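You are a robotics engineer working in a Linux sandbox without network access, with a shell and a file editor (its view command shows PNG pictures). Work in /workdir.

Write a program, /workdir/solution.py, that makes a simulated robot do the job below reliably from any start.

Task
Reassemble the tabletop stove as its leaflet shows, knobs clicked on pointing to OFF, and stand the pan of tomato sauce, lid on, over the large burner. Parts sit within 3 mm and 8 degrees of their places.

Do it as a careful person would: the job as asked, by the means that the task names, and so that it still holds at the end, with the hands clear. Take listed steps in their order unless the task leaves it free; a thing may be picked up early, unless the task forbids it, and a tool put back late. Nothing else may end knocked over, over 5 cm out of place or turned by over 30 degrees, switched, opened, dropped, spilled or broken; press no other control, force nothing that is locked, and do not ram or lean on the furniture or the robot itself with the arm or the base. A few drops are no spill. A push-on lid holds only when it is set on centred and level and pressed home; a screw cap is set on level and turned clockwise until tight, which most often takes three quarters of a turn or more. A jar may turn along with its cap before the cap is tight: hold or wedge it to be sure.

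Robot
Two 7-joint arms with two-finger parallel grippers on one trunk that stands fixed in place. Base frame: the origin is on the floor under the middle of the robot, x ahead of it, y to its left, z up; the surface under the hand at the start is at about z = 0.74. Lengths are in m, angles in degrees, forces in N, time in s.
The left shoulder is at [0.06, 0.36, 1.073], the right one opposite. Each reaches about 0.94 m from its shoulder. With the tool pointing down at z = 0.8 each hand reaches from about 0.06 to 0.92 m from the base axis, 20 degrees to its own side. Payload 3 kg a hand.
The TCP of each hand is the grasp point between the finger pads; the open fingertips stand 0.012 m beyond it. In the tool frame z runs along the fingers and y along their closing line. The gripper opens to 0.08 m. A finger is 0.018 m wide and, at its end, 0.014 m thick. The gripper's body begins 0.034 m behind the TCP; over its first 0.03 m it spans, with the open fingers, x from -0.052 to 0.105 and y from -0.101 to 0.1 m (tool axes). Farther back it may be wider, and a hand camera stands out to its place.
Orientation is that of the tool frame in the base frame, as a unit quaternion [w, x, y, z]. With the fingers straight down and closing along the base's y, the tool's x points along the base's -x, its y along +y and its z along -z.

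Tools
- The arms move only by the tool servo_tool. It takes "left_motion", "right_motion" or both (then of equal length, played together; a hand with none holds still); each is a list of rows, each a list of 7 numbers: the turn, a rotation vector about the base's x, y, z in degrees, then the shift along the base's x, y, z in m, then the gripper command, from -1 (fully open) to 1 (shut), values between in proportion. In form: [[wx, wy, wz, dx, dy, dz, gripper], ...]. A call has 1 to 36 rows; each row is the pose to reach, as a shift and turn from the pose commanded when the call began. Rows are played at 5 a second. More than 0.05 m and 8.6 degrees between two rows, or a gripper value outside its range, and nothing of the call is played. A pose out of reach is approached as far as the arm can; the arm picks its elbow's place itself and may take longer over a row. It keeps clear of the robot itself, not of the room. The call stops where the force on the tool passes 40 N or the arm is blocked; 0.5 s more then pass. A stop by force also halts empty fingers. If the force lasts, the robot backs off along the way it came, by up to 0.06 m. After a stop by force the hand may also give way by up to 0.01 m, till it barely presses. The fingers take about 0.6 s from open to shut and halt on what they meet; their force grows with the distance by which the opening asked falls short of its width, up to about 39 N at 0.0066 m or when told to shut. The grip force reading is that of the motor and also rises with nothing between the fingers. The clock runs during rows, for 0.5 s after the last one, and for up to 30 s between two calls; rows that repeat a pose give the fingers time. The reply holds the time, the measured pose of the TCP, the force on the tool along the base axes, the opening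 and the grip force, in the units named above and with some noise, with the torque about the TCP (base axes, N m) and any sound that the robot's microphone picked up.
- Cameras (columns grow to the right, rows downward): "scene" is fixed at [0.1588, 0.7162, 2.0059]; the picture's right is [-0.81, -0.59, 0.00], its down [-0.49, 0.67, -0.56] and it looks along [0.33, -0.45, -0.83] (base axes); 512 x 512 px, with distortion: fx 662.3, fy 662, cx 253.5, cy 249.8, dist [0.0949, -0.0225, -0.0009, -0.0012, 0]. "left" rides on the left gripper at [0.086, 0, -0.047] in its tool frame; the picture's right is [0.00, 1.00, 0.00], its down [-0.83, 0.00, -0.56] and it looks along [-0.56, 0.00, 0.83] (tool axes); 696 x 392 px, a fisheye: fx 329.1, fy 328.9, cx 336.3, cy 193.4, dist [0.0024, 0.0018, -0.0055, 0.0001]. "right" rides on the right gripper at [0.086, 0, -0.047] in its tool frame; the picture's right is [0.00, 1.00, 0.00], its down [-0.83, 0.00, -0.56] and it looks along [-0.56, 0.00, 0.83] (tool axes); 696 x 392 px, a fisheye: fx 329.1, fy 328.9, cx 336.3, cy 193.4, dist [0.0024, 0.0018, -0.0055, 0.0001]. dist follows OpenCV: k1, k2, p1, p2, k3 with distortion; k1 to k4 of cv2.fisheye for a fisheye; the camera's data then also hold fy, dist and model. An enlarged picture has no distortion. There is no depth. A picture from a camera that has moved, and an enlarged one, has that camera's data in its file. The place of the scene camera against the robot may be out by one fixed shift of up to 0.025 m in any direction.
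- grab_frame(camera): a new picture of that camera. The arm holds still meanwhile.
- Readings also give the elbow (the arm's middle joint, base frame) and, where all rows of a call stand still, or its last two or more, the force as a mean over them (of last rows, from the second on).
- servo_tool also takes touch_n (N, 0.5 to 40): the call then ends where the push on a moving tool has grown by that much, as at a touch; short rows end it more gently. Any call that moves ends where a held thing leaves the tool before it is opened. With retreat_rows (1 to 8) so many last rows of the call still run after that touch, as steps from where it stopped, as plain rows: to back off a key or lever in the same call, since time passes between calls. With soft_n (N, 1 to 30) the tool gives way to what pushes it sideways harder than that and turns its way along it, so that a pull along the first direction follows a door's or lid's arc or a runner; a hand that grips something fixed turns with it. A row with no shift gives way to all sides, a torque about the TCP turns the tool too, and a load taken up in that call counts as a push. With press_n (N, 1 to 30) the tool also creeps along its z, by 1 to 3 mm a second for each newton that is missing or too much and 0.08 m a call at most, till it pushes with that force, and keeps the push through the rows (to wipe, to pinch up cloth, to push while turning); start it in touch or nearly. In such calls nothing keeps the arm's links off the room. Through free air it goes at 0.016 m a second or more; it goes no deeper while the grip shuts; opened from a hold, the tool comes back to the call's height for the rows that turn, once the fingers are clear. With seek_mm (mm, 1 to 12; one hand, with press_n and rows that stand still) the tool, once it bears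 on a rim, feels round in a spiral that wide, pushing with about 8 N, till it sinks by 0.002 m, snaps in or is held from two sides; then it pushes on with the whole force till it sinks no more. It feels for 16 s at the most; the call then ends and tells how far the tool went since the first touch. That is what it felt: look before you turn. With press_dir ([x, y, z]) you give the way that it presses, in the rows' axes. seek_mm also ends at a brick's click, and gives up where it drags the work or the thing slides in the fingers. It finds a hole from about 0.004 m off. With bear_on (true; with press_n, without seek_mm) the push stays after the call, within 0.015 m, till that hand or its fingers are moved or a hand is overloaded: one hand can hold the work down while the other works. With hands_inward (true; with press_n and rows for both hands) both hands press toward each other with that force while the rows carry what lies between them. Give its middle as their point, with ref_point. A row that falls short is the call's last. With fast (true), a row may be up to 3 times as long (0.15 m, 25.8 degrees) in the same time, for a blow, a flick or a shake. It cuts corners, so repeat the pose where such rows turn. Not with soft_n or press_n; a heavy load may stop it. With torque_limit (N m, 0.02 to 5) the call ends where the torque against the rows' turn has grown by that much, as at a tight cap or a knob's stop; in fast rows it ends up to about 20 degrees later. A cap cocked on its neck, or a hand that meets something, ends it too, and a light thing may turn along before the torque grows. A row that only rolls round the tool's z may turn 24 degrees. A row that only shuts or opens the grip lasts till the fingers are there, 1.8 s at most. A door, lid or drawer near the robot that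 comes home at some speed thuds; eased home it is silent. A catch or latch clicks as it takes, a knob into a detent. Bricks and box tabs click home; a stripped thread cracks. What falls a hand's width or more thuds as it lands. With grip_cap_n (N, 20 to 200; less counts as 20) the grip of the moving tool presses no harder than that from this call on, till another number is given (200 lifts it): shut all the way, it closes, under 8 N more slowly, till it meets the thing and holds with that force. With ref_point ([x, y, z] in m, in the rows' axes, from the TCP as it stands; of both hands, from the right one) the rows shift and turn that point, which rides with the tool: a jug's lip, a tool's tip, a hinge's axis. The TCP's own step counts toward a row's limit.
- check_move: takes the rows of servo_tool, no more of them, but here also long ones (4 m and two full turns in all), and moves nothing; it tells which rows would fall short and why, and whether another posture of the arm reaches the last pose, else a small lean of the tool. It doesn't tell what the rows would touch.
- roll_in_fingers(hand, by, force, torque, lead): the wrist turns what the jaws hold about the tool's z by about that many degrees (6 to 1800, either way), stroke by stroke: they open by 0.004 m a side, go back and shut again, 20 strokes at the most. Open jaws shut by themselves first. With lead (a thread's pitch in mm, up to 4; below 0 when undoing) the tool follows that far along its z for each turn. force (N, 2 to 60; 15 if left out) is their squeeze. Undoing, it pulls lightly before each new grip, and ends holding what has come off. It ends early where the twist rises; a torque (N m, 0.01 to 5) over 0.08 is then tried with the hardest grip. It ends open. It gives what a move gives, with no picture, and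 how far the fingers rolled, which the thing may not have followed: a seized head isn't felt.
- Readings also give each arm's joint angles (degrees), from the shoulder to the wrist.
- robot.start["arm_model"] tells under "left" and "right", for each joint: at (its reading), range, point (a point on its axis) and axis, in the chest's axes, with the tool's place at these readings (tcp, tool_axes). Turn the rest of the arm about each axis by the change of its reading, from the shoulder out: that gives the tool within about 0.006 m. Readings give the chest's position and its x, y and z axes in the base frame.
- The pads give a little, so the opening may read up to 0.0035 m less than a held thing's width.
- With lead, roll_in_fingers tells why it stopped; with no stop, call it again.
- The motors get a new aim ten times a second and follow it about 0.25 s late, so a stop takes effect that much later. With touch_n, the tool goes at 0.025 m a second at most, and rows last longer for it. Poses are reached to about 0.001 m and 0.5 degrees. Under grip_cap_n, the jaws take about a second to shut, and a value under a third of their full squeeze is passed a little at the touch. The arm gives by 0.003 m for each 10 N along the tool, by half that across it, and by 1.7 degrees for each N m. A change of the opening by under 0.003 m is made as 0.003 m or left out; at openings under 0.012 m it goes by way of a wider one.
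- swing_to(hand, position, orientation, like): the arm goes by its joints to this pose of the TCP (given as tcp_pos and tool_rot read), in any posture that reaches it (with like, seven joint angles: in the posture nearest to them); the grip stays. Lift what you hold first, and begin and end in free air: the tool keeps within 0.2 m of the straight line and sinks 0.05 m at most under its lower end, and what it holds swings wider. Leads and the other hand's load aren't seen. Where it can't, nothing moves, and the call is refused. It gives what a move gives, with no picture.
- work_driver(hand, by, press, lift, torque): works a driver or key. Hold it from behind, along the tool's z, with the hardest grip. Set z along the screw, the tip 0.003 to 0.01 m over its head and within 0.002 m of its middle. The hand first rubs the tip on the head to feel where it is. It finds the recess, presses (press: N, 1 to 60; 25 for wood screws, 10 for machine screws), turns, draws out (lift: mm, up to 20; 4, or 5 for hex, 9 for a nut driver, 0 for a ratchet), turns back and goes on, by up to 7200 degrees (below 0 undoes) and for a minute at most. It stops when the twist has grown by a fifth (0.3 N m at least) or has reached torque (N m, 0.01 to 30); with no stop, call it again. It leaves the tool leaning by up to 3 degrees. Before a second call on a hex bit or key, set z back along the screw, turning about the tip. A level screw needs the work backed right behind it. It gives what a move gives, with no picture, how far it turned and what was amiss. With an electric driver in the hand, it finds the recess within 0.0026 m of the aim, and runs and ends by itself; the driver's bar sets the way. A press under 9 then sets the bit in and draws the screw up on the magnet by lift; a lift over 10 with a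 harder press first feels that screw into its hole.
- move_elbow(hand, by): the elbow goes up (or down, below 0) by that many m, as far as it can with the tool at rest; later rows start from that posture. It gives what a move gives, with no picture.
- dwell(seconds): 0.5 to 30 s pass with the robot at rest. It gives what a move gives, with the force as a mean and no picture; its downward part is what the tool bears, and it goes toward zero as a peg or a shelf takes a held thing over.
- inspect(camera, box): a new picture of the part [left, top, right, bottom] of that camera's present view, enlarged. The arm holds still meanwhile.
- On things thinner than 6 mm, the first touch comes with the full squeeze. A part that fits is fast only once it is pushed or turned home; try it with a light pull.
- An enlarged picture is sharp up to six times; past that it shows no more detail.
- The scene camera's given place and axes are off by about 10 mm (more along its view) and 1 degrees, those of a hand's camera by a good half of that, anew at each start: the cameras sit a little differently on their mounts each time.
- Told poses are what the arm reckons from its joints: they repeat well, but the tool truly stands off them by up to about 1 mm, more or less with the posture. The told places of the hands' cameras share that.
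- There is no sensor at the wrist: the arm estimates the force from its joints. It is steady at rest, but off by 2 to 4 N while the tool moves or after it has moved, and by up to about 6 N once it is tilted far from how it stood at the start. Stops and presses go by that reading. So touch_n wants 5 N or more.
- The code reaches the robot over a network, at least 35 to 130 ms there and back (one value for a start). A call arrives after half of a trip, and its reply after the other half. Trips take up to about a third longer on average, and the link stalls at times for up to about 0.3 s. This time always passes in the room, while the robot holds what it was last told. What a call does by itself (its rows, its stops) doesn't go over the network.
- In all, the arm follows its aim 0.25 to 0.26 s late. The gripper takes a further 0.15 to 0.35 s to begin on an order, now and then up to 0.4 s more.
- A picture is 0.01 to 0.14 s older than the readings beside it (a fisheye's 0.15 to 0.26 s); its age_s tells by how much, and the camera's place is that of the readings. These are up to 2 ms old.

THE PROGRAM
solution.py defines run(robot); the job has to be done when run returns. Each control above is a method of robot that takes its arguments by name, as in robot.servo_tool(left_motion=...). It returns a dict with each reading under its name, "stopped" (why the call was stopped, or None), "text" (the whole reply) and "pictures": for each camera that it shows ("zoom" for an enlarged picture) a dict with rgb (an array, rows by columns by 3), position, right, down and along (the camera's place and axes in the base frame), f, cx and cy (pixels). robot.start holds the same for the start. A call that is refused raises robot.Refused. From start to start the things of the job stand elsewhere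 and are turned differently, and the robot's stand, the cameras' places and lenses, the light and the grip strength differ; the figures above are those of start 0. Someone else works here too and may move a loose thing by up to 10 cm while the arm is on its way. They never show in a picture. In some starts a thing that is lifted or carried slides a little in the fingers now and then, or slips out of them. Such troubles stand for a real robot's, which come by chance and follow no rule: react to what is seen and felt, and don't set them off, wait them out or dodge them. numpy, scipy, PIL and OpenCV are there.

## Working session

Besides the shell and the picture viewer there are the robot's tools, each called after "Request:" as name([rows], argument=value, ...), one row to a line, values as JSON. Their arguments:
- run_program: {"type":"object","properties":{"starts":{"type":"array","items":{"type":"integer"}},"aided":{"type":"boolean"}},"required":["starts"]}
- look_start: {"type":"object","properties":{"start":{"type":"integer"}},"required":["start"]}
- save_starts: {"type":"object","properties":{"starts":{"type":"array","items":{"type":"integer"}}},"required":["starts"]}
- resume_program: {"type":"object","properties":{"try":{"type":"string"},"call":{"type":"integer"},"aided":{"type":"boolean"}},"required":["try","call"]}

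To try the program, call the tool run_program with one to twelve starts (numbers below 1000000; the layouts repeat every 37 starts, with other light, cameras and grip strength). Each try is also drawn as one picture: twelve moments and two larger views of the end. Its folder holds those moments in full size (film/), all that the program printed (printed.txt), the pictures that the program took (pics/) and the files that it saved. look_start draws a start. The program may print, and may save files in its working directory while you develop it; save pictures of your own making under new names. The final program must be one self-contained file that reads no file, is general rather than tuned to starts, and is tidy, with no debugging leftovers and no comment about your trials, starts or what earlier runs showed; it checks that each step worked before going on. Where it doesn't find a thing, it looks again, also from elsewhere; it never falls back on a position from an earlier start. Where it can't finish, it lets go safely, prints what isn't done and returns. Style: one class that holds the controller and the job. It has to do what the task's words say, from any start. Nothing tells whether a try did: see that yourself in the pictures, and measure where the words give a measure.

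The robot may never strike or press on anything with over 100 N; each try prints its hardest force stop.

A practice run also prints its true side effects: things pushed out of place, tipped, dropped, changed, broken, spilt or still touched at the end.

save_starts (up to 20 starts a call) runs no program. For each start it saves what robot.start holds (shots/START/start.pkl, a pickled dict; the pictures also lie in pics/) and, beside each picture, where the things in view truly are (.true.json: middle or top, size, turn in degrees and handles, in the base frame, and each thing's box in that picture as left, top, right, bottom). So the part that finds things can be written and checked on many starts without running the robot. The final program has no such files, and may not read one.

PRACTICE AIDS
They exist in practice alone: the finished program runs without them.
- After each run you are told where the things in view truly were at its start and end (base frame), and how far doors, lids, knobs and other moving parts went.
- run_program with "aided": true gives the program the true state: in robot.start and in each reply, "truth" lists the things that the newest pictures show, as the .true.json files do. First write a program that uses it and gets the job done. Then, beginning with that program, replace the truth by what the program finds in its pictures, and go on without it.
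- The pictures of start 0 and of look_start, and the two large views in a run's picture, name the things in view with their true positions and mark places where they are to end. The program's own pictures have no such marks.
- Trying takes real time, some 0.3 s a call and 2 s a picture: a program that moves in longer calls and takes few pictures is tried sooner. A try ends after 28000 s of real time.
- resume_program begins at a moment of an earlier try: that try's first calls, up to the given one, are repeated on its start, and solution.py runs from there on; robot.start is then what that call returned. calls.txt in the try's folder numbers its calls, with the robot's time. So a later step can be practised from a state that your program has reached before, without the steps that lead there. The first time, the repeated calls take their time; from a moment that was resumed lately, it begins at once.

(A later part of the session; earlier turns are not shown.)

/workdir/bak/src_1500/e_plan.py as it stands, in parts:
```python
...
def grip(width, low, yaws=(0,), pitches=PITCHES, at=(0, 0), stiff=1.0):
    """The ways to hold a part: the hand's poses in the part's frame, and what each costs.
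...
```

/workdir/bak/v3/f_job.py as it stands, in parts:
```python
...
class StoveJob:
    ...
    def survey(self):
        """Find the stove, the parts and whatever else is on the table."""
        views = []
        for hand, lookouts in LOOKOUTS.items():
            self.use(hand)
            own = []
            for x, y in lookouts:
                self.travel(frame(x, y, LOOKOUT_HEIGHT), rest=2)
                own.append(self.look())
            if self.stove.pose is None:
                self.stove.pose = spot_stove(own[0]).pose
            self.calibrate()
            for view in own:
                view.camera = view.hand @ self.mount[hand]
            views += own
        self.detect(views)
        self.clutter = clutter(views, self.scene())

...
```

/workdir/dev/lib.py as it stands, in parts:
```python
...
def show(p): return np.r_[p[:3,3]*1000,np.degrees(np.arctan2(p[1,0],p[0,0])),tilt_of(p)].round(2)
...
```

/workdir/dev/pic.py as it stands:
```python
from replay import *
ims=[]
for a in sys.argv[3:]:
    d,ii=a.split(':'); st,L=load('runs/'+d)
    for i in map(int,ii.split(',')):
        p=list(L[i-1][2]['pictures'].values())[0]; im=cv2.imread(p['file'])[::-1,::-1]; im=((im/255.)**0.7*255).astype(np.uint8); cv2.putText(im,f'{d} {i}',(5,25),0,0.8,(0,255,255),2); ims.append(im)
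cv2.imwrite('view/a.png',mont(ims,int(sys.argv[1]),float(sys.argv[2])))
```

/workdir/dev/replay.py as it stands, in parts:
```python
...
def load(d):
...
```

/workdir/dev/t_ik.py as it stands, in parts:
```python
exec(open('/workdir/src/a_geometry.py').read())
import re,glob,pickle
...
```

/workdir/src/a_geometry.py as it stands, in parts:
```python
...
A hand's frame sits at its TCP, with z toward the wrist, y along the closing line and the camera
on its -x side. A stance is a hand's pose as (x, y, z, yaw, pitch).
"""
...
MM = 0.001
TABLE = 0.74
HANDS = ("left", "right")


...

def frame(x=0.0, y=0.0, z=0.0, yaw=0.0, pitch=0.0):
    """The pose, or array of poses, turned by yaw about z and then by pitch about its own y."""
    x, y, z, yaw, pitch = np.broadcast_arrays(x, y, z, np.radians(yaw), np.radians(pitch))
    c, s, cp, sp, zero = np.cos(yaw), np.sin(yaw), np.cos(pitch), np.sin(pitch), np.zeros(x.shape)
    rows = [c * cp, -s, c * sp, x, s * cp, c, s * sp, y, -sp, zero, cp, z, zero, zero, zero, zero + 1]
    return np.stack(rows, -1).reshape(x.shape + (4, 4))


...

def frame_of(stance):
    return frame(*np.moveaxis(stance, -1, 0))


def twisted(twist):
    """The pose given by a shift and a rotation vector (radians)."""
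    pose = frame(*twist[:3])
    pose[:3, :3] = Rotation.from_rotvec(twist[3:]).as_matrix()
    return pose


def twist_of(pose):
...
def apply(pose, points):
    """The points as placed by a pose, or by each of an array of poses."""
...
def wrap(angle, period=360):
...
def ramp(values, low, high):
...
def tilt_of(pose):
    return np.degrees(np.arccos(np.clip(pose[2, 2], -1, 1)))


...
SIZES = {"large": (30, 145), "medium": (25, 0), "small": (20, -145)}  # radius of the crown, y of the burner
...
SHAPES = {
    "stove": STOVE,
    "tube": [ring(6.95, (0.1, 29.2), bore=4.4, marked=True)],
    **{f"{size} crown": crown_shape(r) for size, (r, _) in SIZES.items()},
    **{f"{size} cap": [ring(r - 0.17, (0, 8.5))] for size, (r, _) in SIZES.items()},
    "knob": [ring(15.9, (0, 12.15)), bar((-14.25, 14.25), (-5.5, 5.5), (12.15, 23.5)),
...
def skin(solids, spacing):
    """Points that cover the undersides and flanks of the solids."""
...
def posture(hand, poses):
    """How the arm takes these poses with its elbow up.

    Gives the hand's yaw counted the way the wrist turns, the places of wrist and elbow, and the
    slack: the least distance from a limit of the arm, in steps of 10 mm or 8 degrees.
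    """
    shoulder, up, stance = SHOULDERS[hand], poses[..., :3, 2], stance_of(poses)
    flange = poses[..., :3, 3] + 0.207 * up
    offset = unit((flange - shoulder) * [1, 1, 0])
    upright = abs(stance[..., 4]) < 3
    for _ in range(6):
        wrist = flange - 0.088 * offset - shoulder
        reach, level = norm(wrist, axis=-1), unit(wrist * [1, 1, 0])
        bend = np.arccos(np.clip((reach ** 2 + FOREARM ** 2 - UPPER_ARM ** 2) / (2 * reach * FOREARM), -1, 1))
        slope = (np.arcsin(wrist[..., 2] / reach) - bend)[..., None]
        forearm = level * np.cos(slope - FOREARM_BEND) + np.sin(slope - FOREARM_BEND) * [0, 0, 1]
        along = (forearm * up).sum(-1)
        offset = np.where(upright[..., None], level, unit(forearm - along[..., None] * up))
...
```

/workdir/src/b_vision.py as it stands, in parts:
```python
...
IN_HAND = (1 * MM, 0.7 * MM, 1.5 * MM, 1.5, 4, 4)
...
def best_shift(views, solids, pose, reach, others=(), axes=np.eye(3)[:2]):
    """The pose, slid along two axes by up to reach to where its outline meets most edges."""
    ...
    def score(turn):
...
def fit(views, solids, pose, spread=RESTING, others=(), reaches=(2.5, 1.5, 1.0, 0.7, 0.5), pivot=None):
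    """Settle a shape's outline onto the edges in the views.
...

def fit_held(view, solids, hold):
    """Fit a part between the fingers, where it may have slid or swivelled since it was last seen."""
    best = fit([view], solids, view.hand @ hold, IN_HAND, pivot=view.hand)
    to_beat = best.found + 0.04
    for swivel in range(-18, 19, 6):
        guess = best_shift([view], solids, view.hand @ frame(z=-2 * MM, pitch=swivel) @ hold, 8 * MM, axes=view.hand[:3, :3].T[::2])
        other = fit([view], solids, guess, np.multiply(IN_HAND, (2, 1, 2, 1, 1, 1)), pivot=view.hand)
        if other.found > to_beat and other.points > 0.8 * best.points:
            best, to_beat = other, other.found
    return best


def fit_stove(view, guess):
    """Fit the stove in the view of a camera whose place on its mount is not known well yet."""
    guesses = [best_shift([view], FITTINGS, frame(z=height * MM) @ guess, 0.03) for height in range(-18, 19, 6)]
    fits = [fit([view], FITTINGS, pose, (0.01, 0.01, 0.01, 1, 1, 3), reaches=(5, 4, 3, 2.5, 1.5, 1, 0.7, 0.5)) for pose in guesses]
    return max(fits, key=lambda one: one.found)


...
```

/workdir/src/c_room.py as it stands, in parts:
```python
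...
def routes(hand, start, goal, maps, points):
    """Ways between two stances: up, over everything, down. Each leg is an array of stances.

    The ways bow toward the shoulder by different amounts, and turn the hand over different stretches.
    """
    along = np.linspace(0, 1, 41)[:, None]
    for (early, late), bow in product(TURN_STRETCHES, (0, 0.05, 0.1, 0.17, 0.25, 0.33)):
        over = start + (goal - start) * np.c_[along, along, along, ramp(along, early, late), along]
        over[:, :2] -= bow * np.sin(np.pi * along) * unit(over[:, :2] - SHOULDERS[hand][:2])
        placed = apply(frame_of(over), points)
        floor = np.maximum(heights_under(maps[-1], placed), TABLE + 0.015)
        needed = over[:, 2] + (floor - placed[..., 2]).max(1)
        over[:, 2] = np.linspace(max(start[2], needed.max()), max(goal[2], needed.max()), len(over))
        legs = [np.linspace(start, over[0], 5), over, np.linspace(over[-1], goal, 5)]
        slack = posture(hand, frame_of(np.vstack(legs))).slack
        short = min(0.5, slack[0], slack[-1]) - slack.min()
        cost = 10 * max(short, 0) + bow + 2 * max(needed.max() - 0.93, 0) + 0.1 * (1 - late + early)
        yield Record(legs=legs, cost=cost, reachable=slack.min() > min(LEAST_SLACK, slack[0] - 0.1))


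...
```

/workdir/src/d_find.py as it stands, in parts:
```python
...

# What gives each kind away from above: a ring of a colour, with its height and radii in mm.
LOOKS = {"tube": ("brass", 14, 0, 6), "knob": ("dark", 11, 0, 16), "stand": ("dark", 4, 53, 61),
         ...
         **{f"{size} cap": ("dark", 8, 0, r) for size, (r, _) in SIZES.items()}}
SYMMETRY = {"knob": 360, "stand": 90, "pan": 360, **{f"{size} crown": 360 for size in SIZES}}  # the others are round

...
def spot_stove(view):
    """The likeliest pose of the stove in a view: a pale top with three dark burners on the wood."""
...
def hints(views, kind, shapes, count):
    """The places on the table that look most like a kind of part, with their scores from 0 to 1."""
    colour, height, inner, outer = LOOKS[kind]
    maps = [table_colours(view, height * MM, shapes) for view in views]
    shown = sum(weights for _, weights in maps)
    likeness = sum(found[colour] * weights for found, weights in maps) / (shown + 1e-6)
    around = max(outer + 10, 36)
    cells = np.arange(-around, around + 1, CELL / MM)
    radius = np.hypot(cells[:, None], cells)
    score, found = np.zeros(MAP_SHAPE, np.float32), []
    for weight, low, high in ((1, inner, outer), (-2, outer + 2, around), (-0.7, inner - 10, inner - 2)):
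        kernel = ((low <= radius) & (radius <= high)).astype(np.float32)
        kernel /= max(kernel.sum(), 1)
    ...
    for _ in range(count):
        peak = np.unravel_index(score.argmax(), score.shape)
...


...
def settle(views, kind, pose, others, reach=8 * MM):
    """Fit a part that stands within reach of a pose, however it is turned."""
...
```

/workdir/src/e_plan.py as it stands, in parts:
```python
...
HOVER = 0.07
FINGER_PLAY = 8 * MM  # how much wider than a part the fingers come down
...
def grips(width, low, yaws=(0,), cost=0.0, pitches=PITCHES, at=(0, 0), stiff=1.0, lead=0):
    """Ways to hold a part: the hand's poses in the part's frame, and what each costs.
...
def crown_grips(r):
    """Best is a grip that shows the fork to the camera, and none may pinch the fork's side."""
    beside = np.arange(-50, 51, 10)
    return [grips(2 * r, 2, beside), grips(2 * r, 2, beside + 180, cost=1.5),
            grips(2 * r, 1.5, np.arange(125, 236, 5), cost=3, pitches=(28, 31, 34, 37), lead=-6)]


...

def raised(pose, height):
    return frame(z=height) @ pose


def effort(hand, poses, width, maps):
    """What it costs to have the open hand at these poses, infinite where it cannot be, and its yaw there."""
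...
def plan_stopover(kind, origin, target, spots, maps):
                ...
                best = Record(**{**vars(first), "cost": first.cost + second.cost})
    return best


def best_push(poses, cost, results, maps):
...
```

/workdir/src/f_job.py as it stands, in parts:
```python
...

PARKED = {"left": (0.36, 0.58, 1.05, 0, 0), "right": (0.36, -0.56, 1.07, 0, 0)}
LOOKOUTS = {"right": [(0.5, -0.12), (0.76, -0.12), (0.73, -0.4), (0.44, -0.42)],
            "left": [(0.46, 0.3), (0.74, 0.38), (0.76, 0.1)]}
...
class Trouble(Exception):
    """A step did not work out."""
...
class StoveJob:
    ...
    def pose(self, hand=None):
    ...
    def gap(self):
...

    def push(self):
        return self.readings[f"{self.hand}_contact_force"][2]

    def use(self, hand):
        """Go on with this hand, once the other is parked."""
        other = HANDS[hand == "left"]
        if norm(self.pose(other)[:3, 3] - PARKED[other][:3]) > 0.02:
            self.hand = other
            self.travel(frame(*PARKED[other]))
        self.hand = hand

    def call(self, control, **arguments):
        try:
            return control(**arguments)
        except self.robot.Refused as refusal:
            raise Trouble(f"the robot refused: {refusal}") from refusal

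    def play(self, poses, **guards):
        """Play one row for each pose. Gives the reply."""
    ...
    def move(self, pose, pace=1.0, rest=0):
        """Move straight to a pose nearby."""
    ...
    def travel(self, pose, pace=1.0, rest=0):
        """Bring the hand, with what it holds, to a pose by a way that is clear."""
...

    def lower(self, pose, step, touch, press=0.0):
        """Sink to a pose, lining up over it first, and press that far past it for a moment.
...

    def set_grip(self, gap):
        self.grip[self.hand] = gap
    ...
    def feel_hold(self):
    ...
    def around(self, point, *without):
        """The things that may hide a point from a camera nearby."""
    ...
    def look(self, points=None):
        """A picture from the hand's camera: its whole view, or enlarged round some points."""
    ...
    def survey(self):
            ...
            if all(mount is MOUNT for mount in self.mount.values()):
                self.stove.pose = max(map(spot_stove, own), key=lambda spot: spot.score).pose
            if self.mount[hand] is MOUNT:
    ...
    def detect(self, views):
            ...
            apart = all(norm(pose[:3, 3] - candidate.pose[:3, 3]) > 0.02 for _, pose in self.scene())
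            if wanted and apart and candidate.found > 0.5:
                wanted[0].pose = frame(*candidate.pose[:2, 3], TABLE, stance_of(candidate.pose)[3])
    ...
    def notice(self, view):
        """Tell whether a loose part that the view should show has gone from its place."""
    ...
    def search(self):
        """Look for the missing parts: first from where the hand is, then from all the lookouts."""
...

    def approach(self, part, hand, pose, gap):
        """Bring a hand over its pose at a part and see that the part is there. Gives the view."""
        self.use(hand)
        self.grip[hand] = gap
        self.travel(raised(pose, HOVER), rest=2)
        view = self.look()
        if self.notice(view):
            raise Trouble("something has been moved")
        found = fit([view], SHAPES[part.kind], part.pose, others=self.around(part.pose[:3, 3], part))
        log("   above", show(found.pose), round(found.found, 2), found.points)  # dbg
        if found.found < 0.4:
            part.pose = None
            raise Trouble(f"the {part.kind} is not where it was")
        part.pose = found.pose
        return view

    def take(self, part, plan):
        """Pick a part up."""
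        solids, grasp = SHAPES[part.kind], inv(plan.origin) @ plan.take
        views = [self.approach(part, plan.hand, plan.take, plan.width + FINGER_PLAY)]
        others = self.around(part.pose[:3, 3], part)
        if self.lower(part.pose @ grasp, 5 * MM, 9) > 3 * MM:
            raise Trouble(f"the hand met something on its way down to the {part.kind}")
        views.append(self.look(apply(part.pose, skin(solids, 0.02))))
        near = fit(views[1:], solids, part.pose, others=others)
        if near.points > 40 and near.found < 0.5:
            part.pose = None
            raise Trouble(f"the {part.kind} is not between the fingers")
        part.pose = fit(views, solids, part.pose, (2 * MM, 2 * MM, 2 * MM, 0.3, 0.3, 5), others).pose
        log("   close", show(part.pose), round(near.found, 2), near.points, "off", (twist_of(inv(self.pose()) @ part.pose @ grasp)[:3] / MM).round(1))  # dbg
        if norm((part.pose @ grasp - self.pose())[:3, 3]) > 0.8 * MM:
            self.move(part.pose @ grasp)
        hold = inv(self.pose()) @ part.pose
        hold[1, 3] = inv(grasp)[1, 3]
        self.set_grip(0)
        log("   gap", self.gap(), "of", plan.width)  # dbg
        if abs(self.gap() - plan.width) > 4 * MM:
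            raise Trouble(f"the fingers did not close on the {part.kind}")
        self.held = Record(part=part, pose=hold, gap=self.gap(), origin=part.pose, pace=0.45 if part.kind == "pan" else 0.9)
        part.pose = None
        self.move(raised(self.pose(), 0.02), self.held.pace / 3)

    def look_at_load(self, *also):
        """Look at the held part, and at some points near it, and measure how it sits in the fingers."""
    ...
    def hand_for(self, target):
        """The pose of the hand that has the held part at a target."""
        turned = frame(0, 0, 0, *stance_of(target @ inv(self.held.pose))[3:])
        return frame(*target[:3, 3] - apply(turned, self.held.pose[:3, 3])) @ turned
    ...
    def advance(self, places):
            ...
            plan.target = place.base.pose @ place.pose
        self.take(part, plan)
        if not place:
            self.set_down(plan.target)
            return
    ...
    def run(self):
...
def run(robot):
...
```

View /workdir/view/a.png

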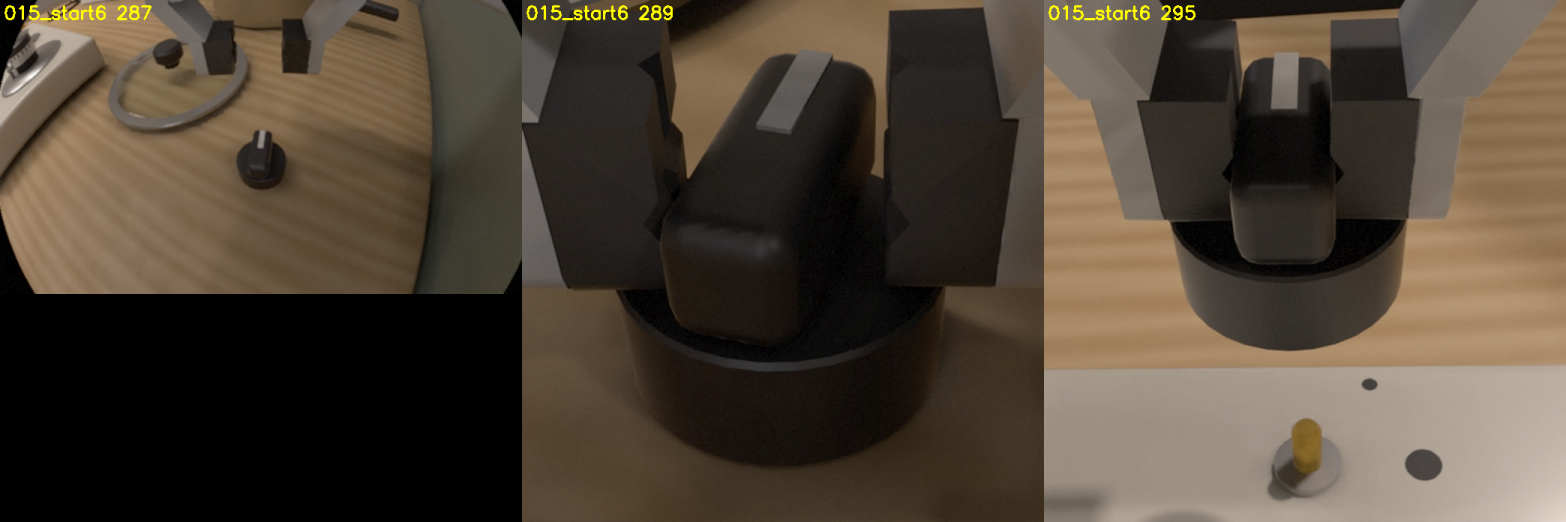

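```bash
cd /workdir && cat > dev/wind.py <<'EOF'
import pickle,numpy as np,sys
for d in sys.argv[1:]:
    st,log=pickle.load(open(d+'/log.pkl','rb')); out=[]
    for h in ('left','right'):
        J=[(i,r[h+'_joint angles'],r[h+'_tcp_pos']) for i,(n,kw,r) in enumerate(log,1) if h+'_joint angles' in r]
        A=np.array([j for _,j,_ in J]); w=abs(A[:,0]-A[:,2])/2
        k=np.argmax(w>70)
        out.append(f"{h} max {w.max():.0f} share {np.mean(w>70):.2f} end {w[-1]:.0f}"+(f" first {J[k][0]}" if k else ''))
    print(d,' | '.join(out))
EOF
python3 dev/wind.py runs/015*; python3 - <<'EOF'
import pickle,numpy as np
st,log=pickle.load(open('runs/015_start24/log.pkl','rb'))
last=None
for i,(n,kw,r) in enumerate(log[:352],1):
    if 'right_motion' in kw:
        j=np.array(r['right_joint angles'])
        if last is None or abs(j[0]-last[0])>22: print(i,len(kw['right_motion']),r['right_tcp_pos'],j.round().tolist(),r['right_elbow']); last=j
EOF
```

```text
runs/015_start10 left max 31 share 0.00 end 30 | right max 138 share 0.10 end 25 first 302
runs/015_start19 left max 137 share 0.14 end 137 first 349 | right max 61 share 0.00 end 49
runs/015_start20 left max 21 share 0.00 end 3 | right max 129 share 0.35 end 79 first 184
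runs/015_start24 left max 125 share 0.38 end 123 first 350 | right max 145 share 0.69 end 82 first 160
runs/015_start27 left max 39 share 0.00 end 36 | right max 161 share 0.45 end 128 first 151
runs/015_start31 left max 21 share 0.00 end 7 | right max 86 share 0.01 end 10 first 224
runs/015_start5 left max 29 share 0.00 end 18 | right max 36 share 0.00 end 33
runs/015_start6 left max 44 share 0.00 end 21 | right max 53 share 0.00 end 26
runs/015_start8 left max 24 share 0.00 end 22 | right max 54 share 0.00 end 3
runs/015_start9 left max 50 share 0.00 end 42 | right max 67 share 0.00 end 18
2 7 [0.5003, -0.1199, 0.9904] [11.0, -2.0, 17.0, 134.0, 1.0, 48.0, 28.0] [0.1221, -0.323, 1.3919]
8 11 [0.4403, -0.4203, 0.9894] [-12.0, -22.0, 3.0, 155.0, 2.0, 47.0, -10.0] [0.021, -0.3471, 1.3969]
14 9 [0.5849, -0.1585, 0.9253] [10.0, 14.0, 11.0, 124.0, -4.0, 43.0, 79.0] [0.2091, -0.3172, 1.36]
16 31 [0.6083, -0.2655, 0.9089] [-18.0, 16.0, 28.0, 125.0, -12.0, 40.0, -82.0] [0.2238, -0.3719, 1.355]
22 21 [0.3597, -0.5599, 1.0695] [-49.0, -34.0, 14.0, 151.0, 9.0, 63.0, -41.0] [0.0011, -0.262, 1.3791]
42 17 [0.5707, -0.2872, 0.9842] [-24.0, 1.0, 33.0, 131.0, -6.0, 49.0, -77.0] [0.148, -0.3501, 1.3872]
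43 17 [0.7815, -0.0133, 0.8985] [6.0, 61.0, 37.0, 59.0, -40.0, 63.0, -138.0] [0.3619, -0.2789, 1.1683]
62 17 [0.5101, -0.2721, 0.9847] [-24.0, -10.0, 36.0, 142.0, 3.0, 47.0, -79.0] [0.09, -0.32, 1.3959]
63 17 [0.3603, -0.5599, 1.0698] [-53.0, -35.0, 18.0, 151.0, 11.0, 63.0, -43.0] [0.008, -0.2519, 1.377]
161 5 [0.4215, -0.0217, 0.824] [-76.0, -34.0, 124.0, 134.0, 51.0, 37.0, 16.0] [0.075, -0.1341, 1.3081]
168 14 [0.6514, -0.2721, 0.8785] [-114.0, -46.0, 117.0, 114.0, 52.0, 55.0, 28.0] [0.2299, -0.1569, 1.2649]
178 12 [0.8114, -0.2055, 0.8498] [-146.0, -69.0, 134.0, 55.0, 44.0, 75.0, -14.0] [0.3541, -0.2301, 1.133]
187 16 [0.6582, -0.128, 0.8805] [-116.0, -42.0, 132.0, 103.0, 34.0, 54.0, -76.0] [0.228, -0.1601, 1.2689]
197 8 [0.8289, -0.3129, 0.8561] [-152.0, -69.0, 132.0, 56.0, 44.0, 74.0, -61.0] [0.3659, -0.2639, 1.133]
206 8 [0.6522, -0.2738, 0.8789] [-118.0, -44.0, 121.0, 112.0, 43.0, 55.0, -66.0] [0.2369, -0.172, 1.2721]
234 27 [0.4488, -0.3416, 0.857] [-81.0, -45.0, 95.0, 152.0, 69.0, 49.0, -40.0] [0.1061, -0.12, 1.29]
254 14 [0.5631, -0.4439, 0.8421] [-122.0, -41.0, 115.0, 131.0, 58.0, 45.0, -113.0] [0.247, -0.1999, 1.2869]
263 15 [0.5489, -0.2702, 0.8703] [-92.0, -48.0, 104.0, 133.0, 62.0, 55.0, -29.0] [0.15, -0.116, 1.2699]
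274 26 [0.4811, -0.4795, 0.8419] [-128.0, -21.0, 118.0, 147.0, 41.0, 29.0, -179.0] [0.209, -0.2859, 1.354]
283 14 [0.555, -0.1251, 0.8695] [-105.0, -28.0, 131.0, 126.0, 33.0, 40.0, -175.0] [0.171, -0.1891, 1.3281]
295 29 [0.4719, 0.1678, 0.8634] [-82.0, -59.0, 119.0, 92.0, 55.0, 68.0, -11.0] [0.091, -0.0611, 1.2009]
302 16 [0.6244, -0.2992, 0.8969] [-109.0, -46.0, 111.0, 118.0, 48.0, 58.0, -67.0] [0.214, -0.1542, 1.2739]
351 17 [0.6227, -0.5546, 0.9846] [-138.0, -25.0, 117.0, 116.0, 17.0, 50.0, -119.0] [0.2341, -0.3029, 1.3431]
352 17 [0.8662, -0.5474, 0.9058] [-164.0, -69.0, 125.0, 61.0, 62.0, 56.0, -209.0] [0.378, -0.337, 1.1439]
```

```bash
cd /workdir && grep -n -B6 -A8 "slipped" runs/015_start20/dbg.txt | cut -c1-130; python3 - <<'EOF'
import re,pickle
L=open('runs/015_start20/dbg.txt').read(); i=int(re.search(r'\[(\d+)\] TROUBLE the large crown slipped',L)[1])
import subprocess; print(subprocess.run(f'python3 dev/trace.py runs/015_start20 {i-3} {i+6} large.burner',shell=True,capture_output=True,text=True).stdout)
st,log=pickle.load(open('runs/015_start20/log.pkl','rb'))
js=[j for j in range(i,i+40) if log[j-1][0]=='grab_frame'][:4]; print(js)
print([t for t in log[js[0]-1][2]['truth'] if 'large burner' in t['name']])
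subprocess.run(f'python3 dev/pic.py 2 1.0 015_start20:{js[0]},{js[1]}',shell=True)
EOF
```

```text
57-[114] 261s large crown [731.1 343.7 740.   20.    0. ] -> place left [50. 12.] [ 0.648  0.038  0.822 24.654 11.997] 1.8
58-[118]    above [730.7 344.1 740.3  20.1   0. ] 0.7 348
59-[119]    short -0.1 off [0.9 0.4] push 1.2
60-[120]    close [730.5 344.  740.7  20.2   0.2] 0.78 336 off [-1.3  0.4  0.2]
61-[122]    gap 0.0589 of 0.06
62-[125]    ! the held thing left the tool; the commanded p None
63:[125] TROUBLE the large crown slipped out of the fingers
64-[130] found large crown [684.2 198.5 740.6  -9.    0. ] 0.54 0.16
65-[130] 291s small crown [846.3 351.2 740.   43.6   0. ] -> place left [ 4. -8.] [  0.618  -0.251   0.822 -45.346  -8.042] 3.0
66-[132]    above [846.4 351.  740.8  43.2   0. ] 0.73 256
67-[133]    short -0.5 off [-0.  -0.5] push 1.9
68-[134]    close [846.2 351.5 741.   43.3   0.1] 0.77 223 off [-0.1  1.   0.8]
69-[136]    gap 0.0389 of 0.04
70-[140]    hold [-0.1 -0.1  0.3] [-0.2 -0.2 -0. ] 0.71 203
71-[140]    base [-0.6 -0.8  0.5] 0.81 239
122 280.4 l 3 [0, 0, 0] [0.7316, 0.3456, 0.7563] gap 0.0589 44.5 Fz 0.4  
123 281.4 l 2 [0, 0, 20] [0.7321, 0.3455, 0.7761] gap 0.0589 44.9 Fz -0.5  
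124 282.6 l 3 [0, 0, 76] [0.7318, 0.3459, 0.8519] gap 0.0589 45.2 Fz -1.3  
125 284.8 l 13 [-84, -308, 28] [0.6769, 0.1436, 0.871] gap 0.0 34.6 Fz -0.7 stopped in row 7 (left hand): the held thing left the tool;  
126 286.4 l 3 [0, 0, 0] [0.6769, 0.1438, 0.8709] gap 0.008 0.2 Fz -1.0  
127 287.6 l 3 [0, 0, 20] [0.6768, 0.144, 0.8909] gap 0.008 0.0 Fz 0.0  
128 289.0 l 4 [0, 0, 50] [0.6767, 0.1436, 0.9407] gap 0.008 0.1 Fz -0.2  
129 290.8 l 3 [0, 0, 0] [0.6767, 0.1436, 0.9405] gap 0.0798 0.0 Fz -0.2  
130 grab_frame []
131 296.9 l 11 [168, 207, -115] [0.8448, 0.3519, 0.8256] gap 0.0476 0.0 Fz -2.2  

[130, 132, 156]
[{'name': 'large burner crown', 'centre': [0.679, 0.199, 0.756], 'size': [0.06, 0.069, 0.019], 'yaw': -99.0, 'tilt': 12, 'foot_top_z': [0.738, 0.774]}]
```

View /workdir/view/a.png

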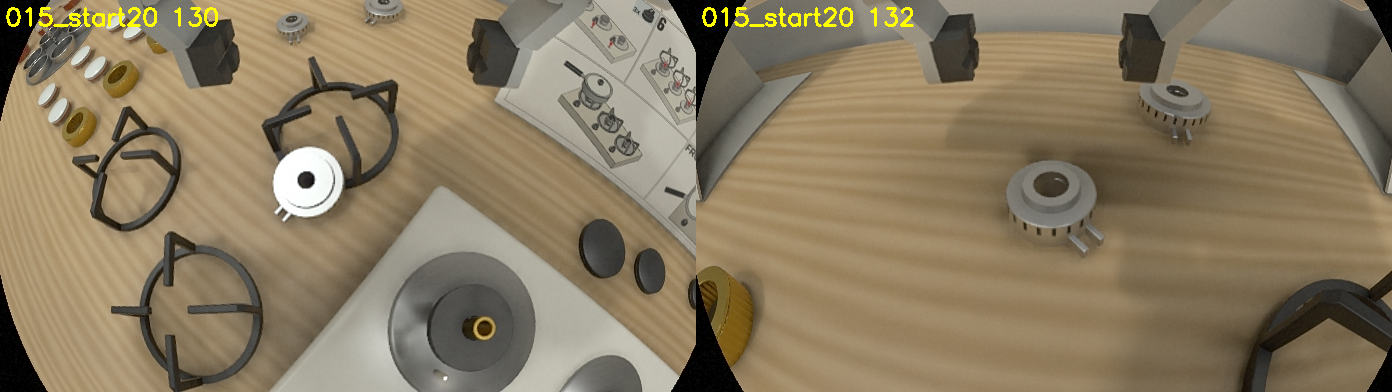

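```bash
cd /workdir && cat > dev/slips.py <<'EOF'
import pickle,numpy as np,sys,re
for d in sys.argv[1:]:
    try: st,log=pickle.load(open(d+'/log.pkl','rb')); L=open(d+'/dbg.txt').read()
    except Exception: continue
    for m in re.finditer(r'\[(\d+)\] TROUBLE the (.*) slipped',L):
        i=int(m[1]); g=[int(x) for x in re.findall(r'\[(\d+)\] +gap',L) if int(x)<=i][-1]
        n,kw,r=log[i-1]; h=[q[:-7] for q in kw if q.endswith('_motion')][0]; r0=log[g-1][2]
        name={'stand':'pan stand','lid':'pan lid','pan':'sauce pan'}.get(m[2],m[2].replace(' crown',' burner crown').replace(' cap',' flame cap'))
        T=[t for _,_,x in log[i:i+25] for t in x.get('truth',[]) if name in t['name']]
        T=min(T,key=lambda t:np.hypot(*np.subtract(t['centre'],r[h+'_tcp_pos'])[:2])) if T else None
        print(d[5:],i,m[2],f"after {r['time_s']-r0['time_s']:.1f}s from",np.round(r0[h+'_tcp_pos'][:2],2),'at',np.round(r[h+'_tcp_pos'],2),'lies',T and (T['centre'],T['tilt']))
EOF
python3 dev/slips.py runs/01*; grep -h "found " runs/01[45]*/dbg.txt | python3 -c "
import sys,re,numpy as np
from collections import defaultdict
D=defaultdict(list)
for l in sys.stdin:
    m=re.search(r'found (.*) \[.*\] ([\d.]+) ([\d.]+)',l)
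    if m: f,s=float(m[2]),float(m[3]); D[m[1]].append((f,s/f**2,s))
for k,v in D.items(): print(k,len(v),np.percentile(v,[0,3,50],axis=0).T.round(2).tolist())"
```

```text
013_start4 146 small crown after 2.5s from [0.72 0.45] at [0.72 0.45 0.85] lies ([0.717, 0.45, 0.75], 0)
013_start4 392 lid after 1.3s from [ 0.68 -0.47] at [ 0.68 -0.47  0.8 ] lies ([0.68, -0.469, 0.759], 0)
013_start7 143 medium crown after 4.1s from [0.89 0.28] at [0.82 0.16 0.86] lies ([0.85, 0.21, 0.847], 0)
013_start7 173 small crown after 2.4s from [0.81 0.37] at [0.81 0.37 0.85] lies None
014_start20 307 stand after 2.4s from [0.57 0.41] at [0.57 0.41 0.91] lies ([0.57, 0.407, 0.786], 0)
014_start20 319 stand after 2.2s from [0.56 0.44] at [0.56 0.44 0.88] lies ([0.569, 0.415, 0.766], 0)
015_start20 125 large crown after 4.4s from [0.73 0.35] at [0.68 0.14 0.87] lies ([0.679, 0.199, 0.756], 12)
knob 83 [[0.75, 0.78, 0.89], [0.56, 0.62, 0.8], [0.33, 0.45, 0.62]]
medium cap 26 [[0.84, 0.85, 0.9], [0.73, 0.76, 0.83], [0.54, 0.56, 0.68]]
large cap 27 [[0.79, 0.83, 0.9], [0.74, 0.77, 0.84], [0.55, 0.57, 0.67]]
small cap 26 [[0.74, 0.81, 0.9], [0.71, 0.72, 0.79], [0.46, 0.51, 0.64]]
lid 42 [[0.78, 0.83, 0.86], [0.73, 0.78, 0.89], [0.53, 0.55, 0.65]]
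tube 51 [[0.63, 0.64, 0.71], [0.69, 0.71, 0.84], [0.31, 0.32, 0.42]]
stand 87 [[0.69, 0.83, 0.9], [0.35, 0.36, 0.48], [0.23, 0.25, 0.39]]
large crown 29 [[0.51, 0.53, 0.73], [0.28, 0.34, 0.66], [0.08, 0.1, 0.35]]
small crown 17 [[0.7, 0.7, 0.74], [0.51, 0.53, 0.66], [0.25, 0.27, 0.35]]
pan 41 [[0.58, 0.59, 0.63], [0.52, 0.54, 0.62], [0.2, 0.21, 0.26]]
medium crown 18 [[0.69, 0.69, 0.74], [0.41, 0.42, 0.56], [0.21, 0.22, 0.29]]
```

```bash
cd /workdir && cat > dev/ed.py <<'EOF'
class F:
    def __init__(s,p): s.p='/workdir/src/'+p; s.s=open(s.p).read()
    def rep(s,a,b,cnt=1):
        assert s.s.count(a)==cnt,(s.s.count(a),a); s.s=s.s.replace(a,b); return s
    def between(s,a,b,new):
        i=s.s.index(a); j=s.s.index(b,i) if b else len(s.s); s.s=s.s[:i]+new+s.s[j:]; return s
    def __enter__(s): return s
    def __exit__(s,t,*a):
        if t is None: open(s.p,'w').write(s.s)
EOF
cd dev && python3 - <<'EOF'
from ed import F
with F('a_geometry.py') as f:
    f.rep("A stance is a hand's pose as (x, y, z, yaw, pitch).","A stance is a pose as (x, y, z, yaw, pitch, roll).")
    f.between('def frame(','def frame_of','''def frame(x=0.0, y=0.0, z=0.0, yaw=0.0, pitch=0.0, roll=0.0):
    """The pose, or array of poses, turned by yaw about z, then by roll about its own x and by pitch about its own y."""
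    x, y, z, *angles = np.broadcast_arrays(x, y, z, yaw, pitch, roll)
    (c, cp, cr), (s, sp, sr), zero = np.cos(np.radians(angles)), np.sin(np.radians(angles)), np.zeros(x.shape)
    rows = [c * cp - s * sr * sp, -s * cr, c * sp + s * sr * cp, x,
            s * cp + c * sr * sp, c * cr, s * sp - c * sr * cp, y,
            -cr * sp, sr, cr * cp, z, zero, zero, zero, zero + 1]
    return np.stack(rows, -1).reshape(x.shape + (4, 4))


def stance_of(pose):
    yaw = np.arctan2(-pose[..., 0, 1], pose[..., 1, 1])
    pitch = np.arctan2(-pose[..., 2, 0], pose[..., 2, 2])
    roll = np.arcsin(np.clip(pose[..., 2, 1], -1, 1))
    return np.concatenate([pose[..., :3, 3], np.degrees(np.stack([yaw, pitch, roll], -1))], -1)


''')
    f.rep("upright = abs(stance[..., 4]) < 3","upright = tilt_of(poses) < 3")
    f.rep("np.clip(pose[2, 2], -1, 1)","np.clip(pose[..., 2, 2], -1, 1)")
    f.rep('HANDS = ("left", "right")','HANDS = ("left", "right")\nUP = np.array([0.0, 0.0, 1.0])')
with F('c_room.py') as f:
    f.rep("ramp(along, early, late), along]","ramp(along, early, late), along, along]")
with F('b_vision.py') as f:
    f.between('def fit_held','def fit_stove','''def fit_held(view, solids, hold):
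    """Fit a part between the fingers, where it may have slid down or swivelled since it was last seen."""
    best = fit([view], solids, view.hand @ hold, IN_HAND, pivot=view.hand)
    to_beat, axes = best.found + 0.08, np.array([UP, 0.25 * view.hand[:3, 0]])
    for swivel in range(-18, 19, 6):
        guess = best_shift([view], solids, raised(view.hand, -3 * MM) @ frame(pitch=swivel) @ hold, 6 * MM, axes=axes)
        other = fit([view], solids, guess, IN_HAND, pivot=view.hand)
        if other.found > to_beat and other.points > 0.8 * best.points:
            best, to_beat = other, other.found
    return best


''')
with F('e_plan.py') as f:
    f.rep('''def raised(pose, height):
    return frame(z=height) @ pose


''','')
    f.rep('''    return [grips(2 * r, 2, beside), grips(2 * r, 2, beside + 180, cost=1.5),
''','''    return [grips(2 * r, 2, beside), grips(2 * r, 2, beside + 180, cost=1.5), grips(2 * r, 7, np.arange(0, 360, 10), cost=6),
''')
    f.rep('none may pinch the fork\'s side','none may pinch the fork itself')
with F('a_geometry.py') as f:
    f.rep('''def twisted(twist):''','''def raised(pose, height, up=UP):
    return frame(*height * up) @ pose


def twisted(twist):''')
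with F('d_find.py') as f:
    f.between('# What gives each','SYMMETRY =','''# What gives each kind away from above: a ring of a colour, with its height and radii in mm, and the least score.
LOOKS = {"tube": ("brass", 14, 0, 6, 0.25), "knob": ("dark", 11, 0, 16, 0.25), "stand": ("dark", 4, 53, 61, 0.18),
         "pan": ("red", 21, 0, 62, 0.12), "lid": ("grey", 7, 62, 72, 0.35),
         **{f"{size} crown": ("pale", 14, 8, r, 0.17) for size, (r, _) in SIZES.items()},
         **{f"{size} cap": ("dark", 8, 0, r, 0.35) for size, (r, _) in SIZES.items()}}
''')
    f.rep("colour, height, inner, outer = LOOKS[kind]","colour, height, inner, outer, _ = LOOKS[kind]")
with F('f_job.py') as f:
    f.rep('PARKED = {"left": (0.36, 0.58, 1.05, 0, 0), "right": (0.36, -0.56, 1.07, 0, 0)}','PARKED = {"left": (0.55, 0.58, 1.07), "right": (0.55, -0.56, 1.07)}\nPLAIN_JOINTS = [0, 0, 0, 120, 0, 60, 0]')
    f.rep("PARKED[other][:3]","PARKED[other]")
    f.rep('''        """Go on with this hand, once the other is parked."""''','''        """Go on with this empty hand, once the other is parked and its own shoulder is not wound up."""''')
    f.rep('''        self.hand = hand

''','''        self.hand = hand
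        if abs(self.readings[f"{hand}_joint angles"][2]) > 60:
            self.travel(frame(*LOOKOUTS[hand][0], 1.08))
            log("unwind", self.readings[f"{hand}_joint angles"])  # dbg
            self.readings.update(self.call(self.robot.swing_to, hand=hand, position=self.readings[f"{hand}_tcp_pos"],
                                           orientation=self.readings[f"{hand}_tool_rot"], like=PLAIN_JOINTS))
            log("    to", self.readings[f"{hand}_joint angles"])  # dbg

''')
    f.between('    def lower(self','    def set_grip','''    def lower(self, pose, step, touch, press=0.0, up=UP):
        """Sink to a pose, lining up over it first, and press that far past it for a moment.

        A touch ends the move. Gives how far above the pose the hand has stayed.
        """
        start, goal, way = stance_of(self.pose()), stance_of(pose), np.r_[up, 0, 0, 0]
        free = self.readings[f"{self.hand}_contact_force"][2]  # dbg
        goal[3] = start[3] + wrap(goal[3] - start[3])
        height = (start - goal) @ way
        count = int(np.clip((height + press) / step + 1, 3, 34))
        stances = goal + np.outer(np.r_[np.linspace(height, -press, count + 1)[1:], -press], way)
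        stances[0] += (start - goal - height * way) / 2
        touched = self.play(frame_of(stances), touch_n=touch)["stopped"]
        self.feel_hold()
        short = (self.pose() - pose)[:3, 3] @ up
        log("   short", round(short / MM, 1), "off", ((self.pose() - pose)[:2, 3] / MM).round(1), "push", round(self.readings[f"{self.hand}_contact_force"][2] - free, 1))  # dbg
        if not touched and short + press > 2 * MM:
            self.play(np.tile(raised(self.pose(), short + press - 0.5 * MM, up), (2, 1, 1)))
        return short

''')
    f.rep('''    def push(self):
        return self.readings[f"{self.hand}_contact_force"][2]

''','')
    f.rep("max(map(spot_stove, own), key=lambda spot: spot.score).pose","spot_stove(own[0])")
    f.rep("if wanted and apart and candidate.found > 0.5:","if wanted and apart and candidate.found > 0.52 and candidate.score > LOOKS[candidate.kind][4]:")
    f.between('    def approach(','    def look_at_load','''    def approach(self, part, hand, pose, gap):
        """Bring a hand over its pose at a part and see that the part is there. Gives the view."""
        self.use(hand)
        self.grip[hand] = gap
        self.travel(raised(pose, HOVER, part.pose[:3, 2]), rest=2)
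        view, others = self.look(), self.around(part.pose[:3, 3], part)
        if self.notice(view):
            raise Trouble("something has been moved")
        found = fit([view], SHAPES[part.kind], part.pose, others=others)
        turned = settle([view], part.kind, part.pose, others)
        if turned.found > found.found + 0.03:
            found = turned
        log("   above", show(found.pose), round(found.found, 2), found.points, "turned" if found is turned else "")  # dbg
        if found.found < 0.4:
            part.pose = None
            raise Trouble(f"the {part.kind} is not where it was")
        part.pose = found.pose
        return view

    def take(self, part, plan):
        """Pick a part up. Gives False, and leaves it, if it turns out to stand otherwise than the plan has it."""
        solids, grasp, up = SHAPES[part.kind], inv(plan.origin) @ plan.take, part.pose[:3, 2]
        views = [self.approach(part, plan.hand, plan.take, plan.width + FINGER_PLAY)]
        if norm(twist_of(inv(plan.origin) @ part.pose)[3:]) > np.radians(8):
            return False
        others = self.around(part.pose[:3, 3], part)
        if self.lower(part.pose @ grasp, 5 * MM, 9, up=up) > 3 * MM:
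            raise Trouble(f"the hand met something on its way down to the {part.kind}")
        views.append(self.look(apply(part.pose, skin(solids, 0.02))))
        near = fit(views[1:], solids, part.pose, others=others)
        if near.points > 40 and near.found < 0.5:
            part.pose = None
            raise Trouble(f"the {part.kind} is not between the fingers")
        part.pose = fit(views, solids, part.pose, (2 * MM, 2 * MM, 2 * MM, 0.3, 0.3, 5), others).pose
        log("   close", show(part.pose), round(near.found, 2), near.points, "off", (twist_of(inv(self.pose()) @ part.pose @ grasp)[:3] / MM).round(1))  # dbg
        if norm((part.pose @ grasp - self.pose())[:3, 3]) > 0.8 * MM:
            self.move(part.pose @ grasp)
        hold = inv(self.pose()) @ part.pose
        hold[1, 3] = inv(grasp)[1, 3]
        self.set_grip(plan.width - 1.5 * MM)  # a light grip first, which centres the part
        self.set_grip(0)
        log("   gap", self.gap(), "of", plan.width)  # dbg
        if abs(self.gap() - plan.width) > 4 * MM:
            raise Trouble(f"the fingers did not close on the {part.kind}")
        self.held = Record(part=part, pose=hold, gap=self.gap(), origin=part.pose, pace=0.45 if part.kind == "pan" else 0.9)
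        part.pose = None
        self.move(raised(self.pose(), 0.02, up), self.held.pace / 3)
        return True

''')
    f.rep("*stance_of(target @ inv(self.held.pose))[3:])","*stance_of(target @ inv(self.held.pose))[3:5])")
    f.rep('''        self.take(part, plan)
        if not place:
''','''        if not self.take(part, plan):
            return
        if not place:
''')
with F('d_find.py') as f:
    f.rep('''yaw))
    return best
''','''yaw))
    return best.pose
''')
EOF
cd .. && dev/build.sh && python3 - <<'EOF'
import sys; sys.path.insert(0,'dev')
from lib import *
s=np.array([[0.1,0.2,0.3,40,25,-15],[0,0,0,-120,-30,20.]]); P=frame_of(s)
print(stance_of(P),np.abs(P[0,:3,:3]-Rotation.from_euler('ZXY',[40,-15,25],degrees=True).as_matrix()).max(), frame().shape, raised(P,0.1).shape)
EOF
python3 dev/t_plan.py 3 20
```

```text
1455 solution.py
[[   0.1    0.2    0.3   40.    25.   -15. ]
 [   0.     0.     0.  -120.   -30.    20. ]] 1.1102230246251565e-16 (4, 4) (2, 4, 4)
3 ttu:l12/2.1 ttu:l16/2.3 ttu:r16/2.9 lcr:l12/1.6 mcr:l20/3.6 scr:l20/5.5 lca:r16/2.4 mca:r-0/1.6 sca:r12/1.7 kkn:r-0/1.5 sst:r-8/1.0 sst:l4/1.0 sst:l-8/2.4 5s
20 ttu:r4/1.9 ttu:l20/2.5 ttu:l25/3.3 lcr:l16/1.9 mcr:l40/6.3 scr:l-8/3.0 lca:r4/2.1 mca:r8/1.7 sca:r-0/1.4 kkn:r-0/1.5 sst:l-8/1.1 sst:r4/1.3 sst:l-0/1.2 5s
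```

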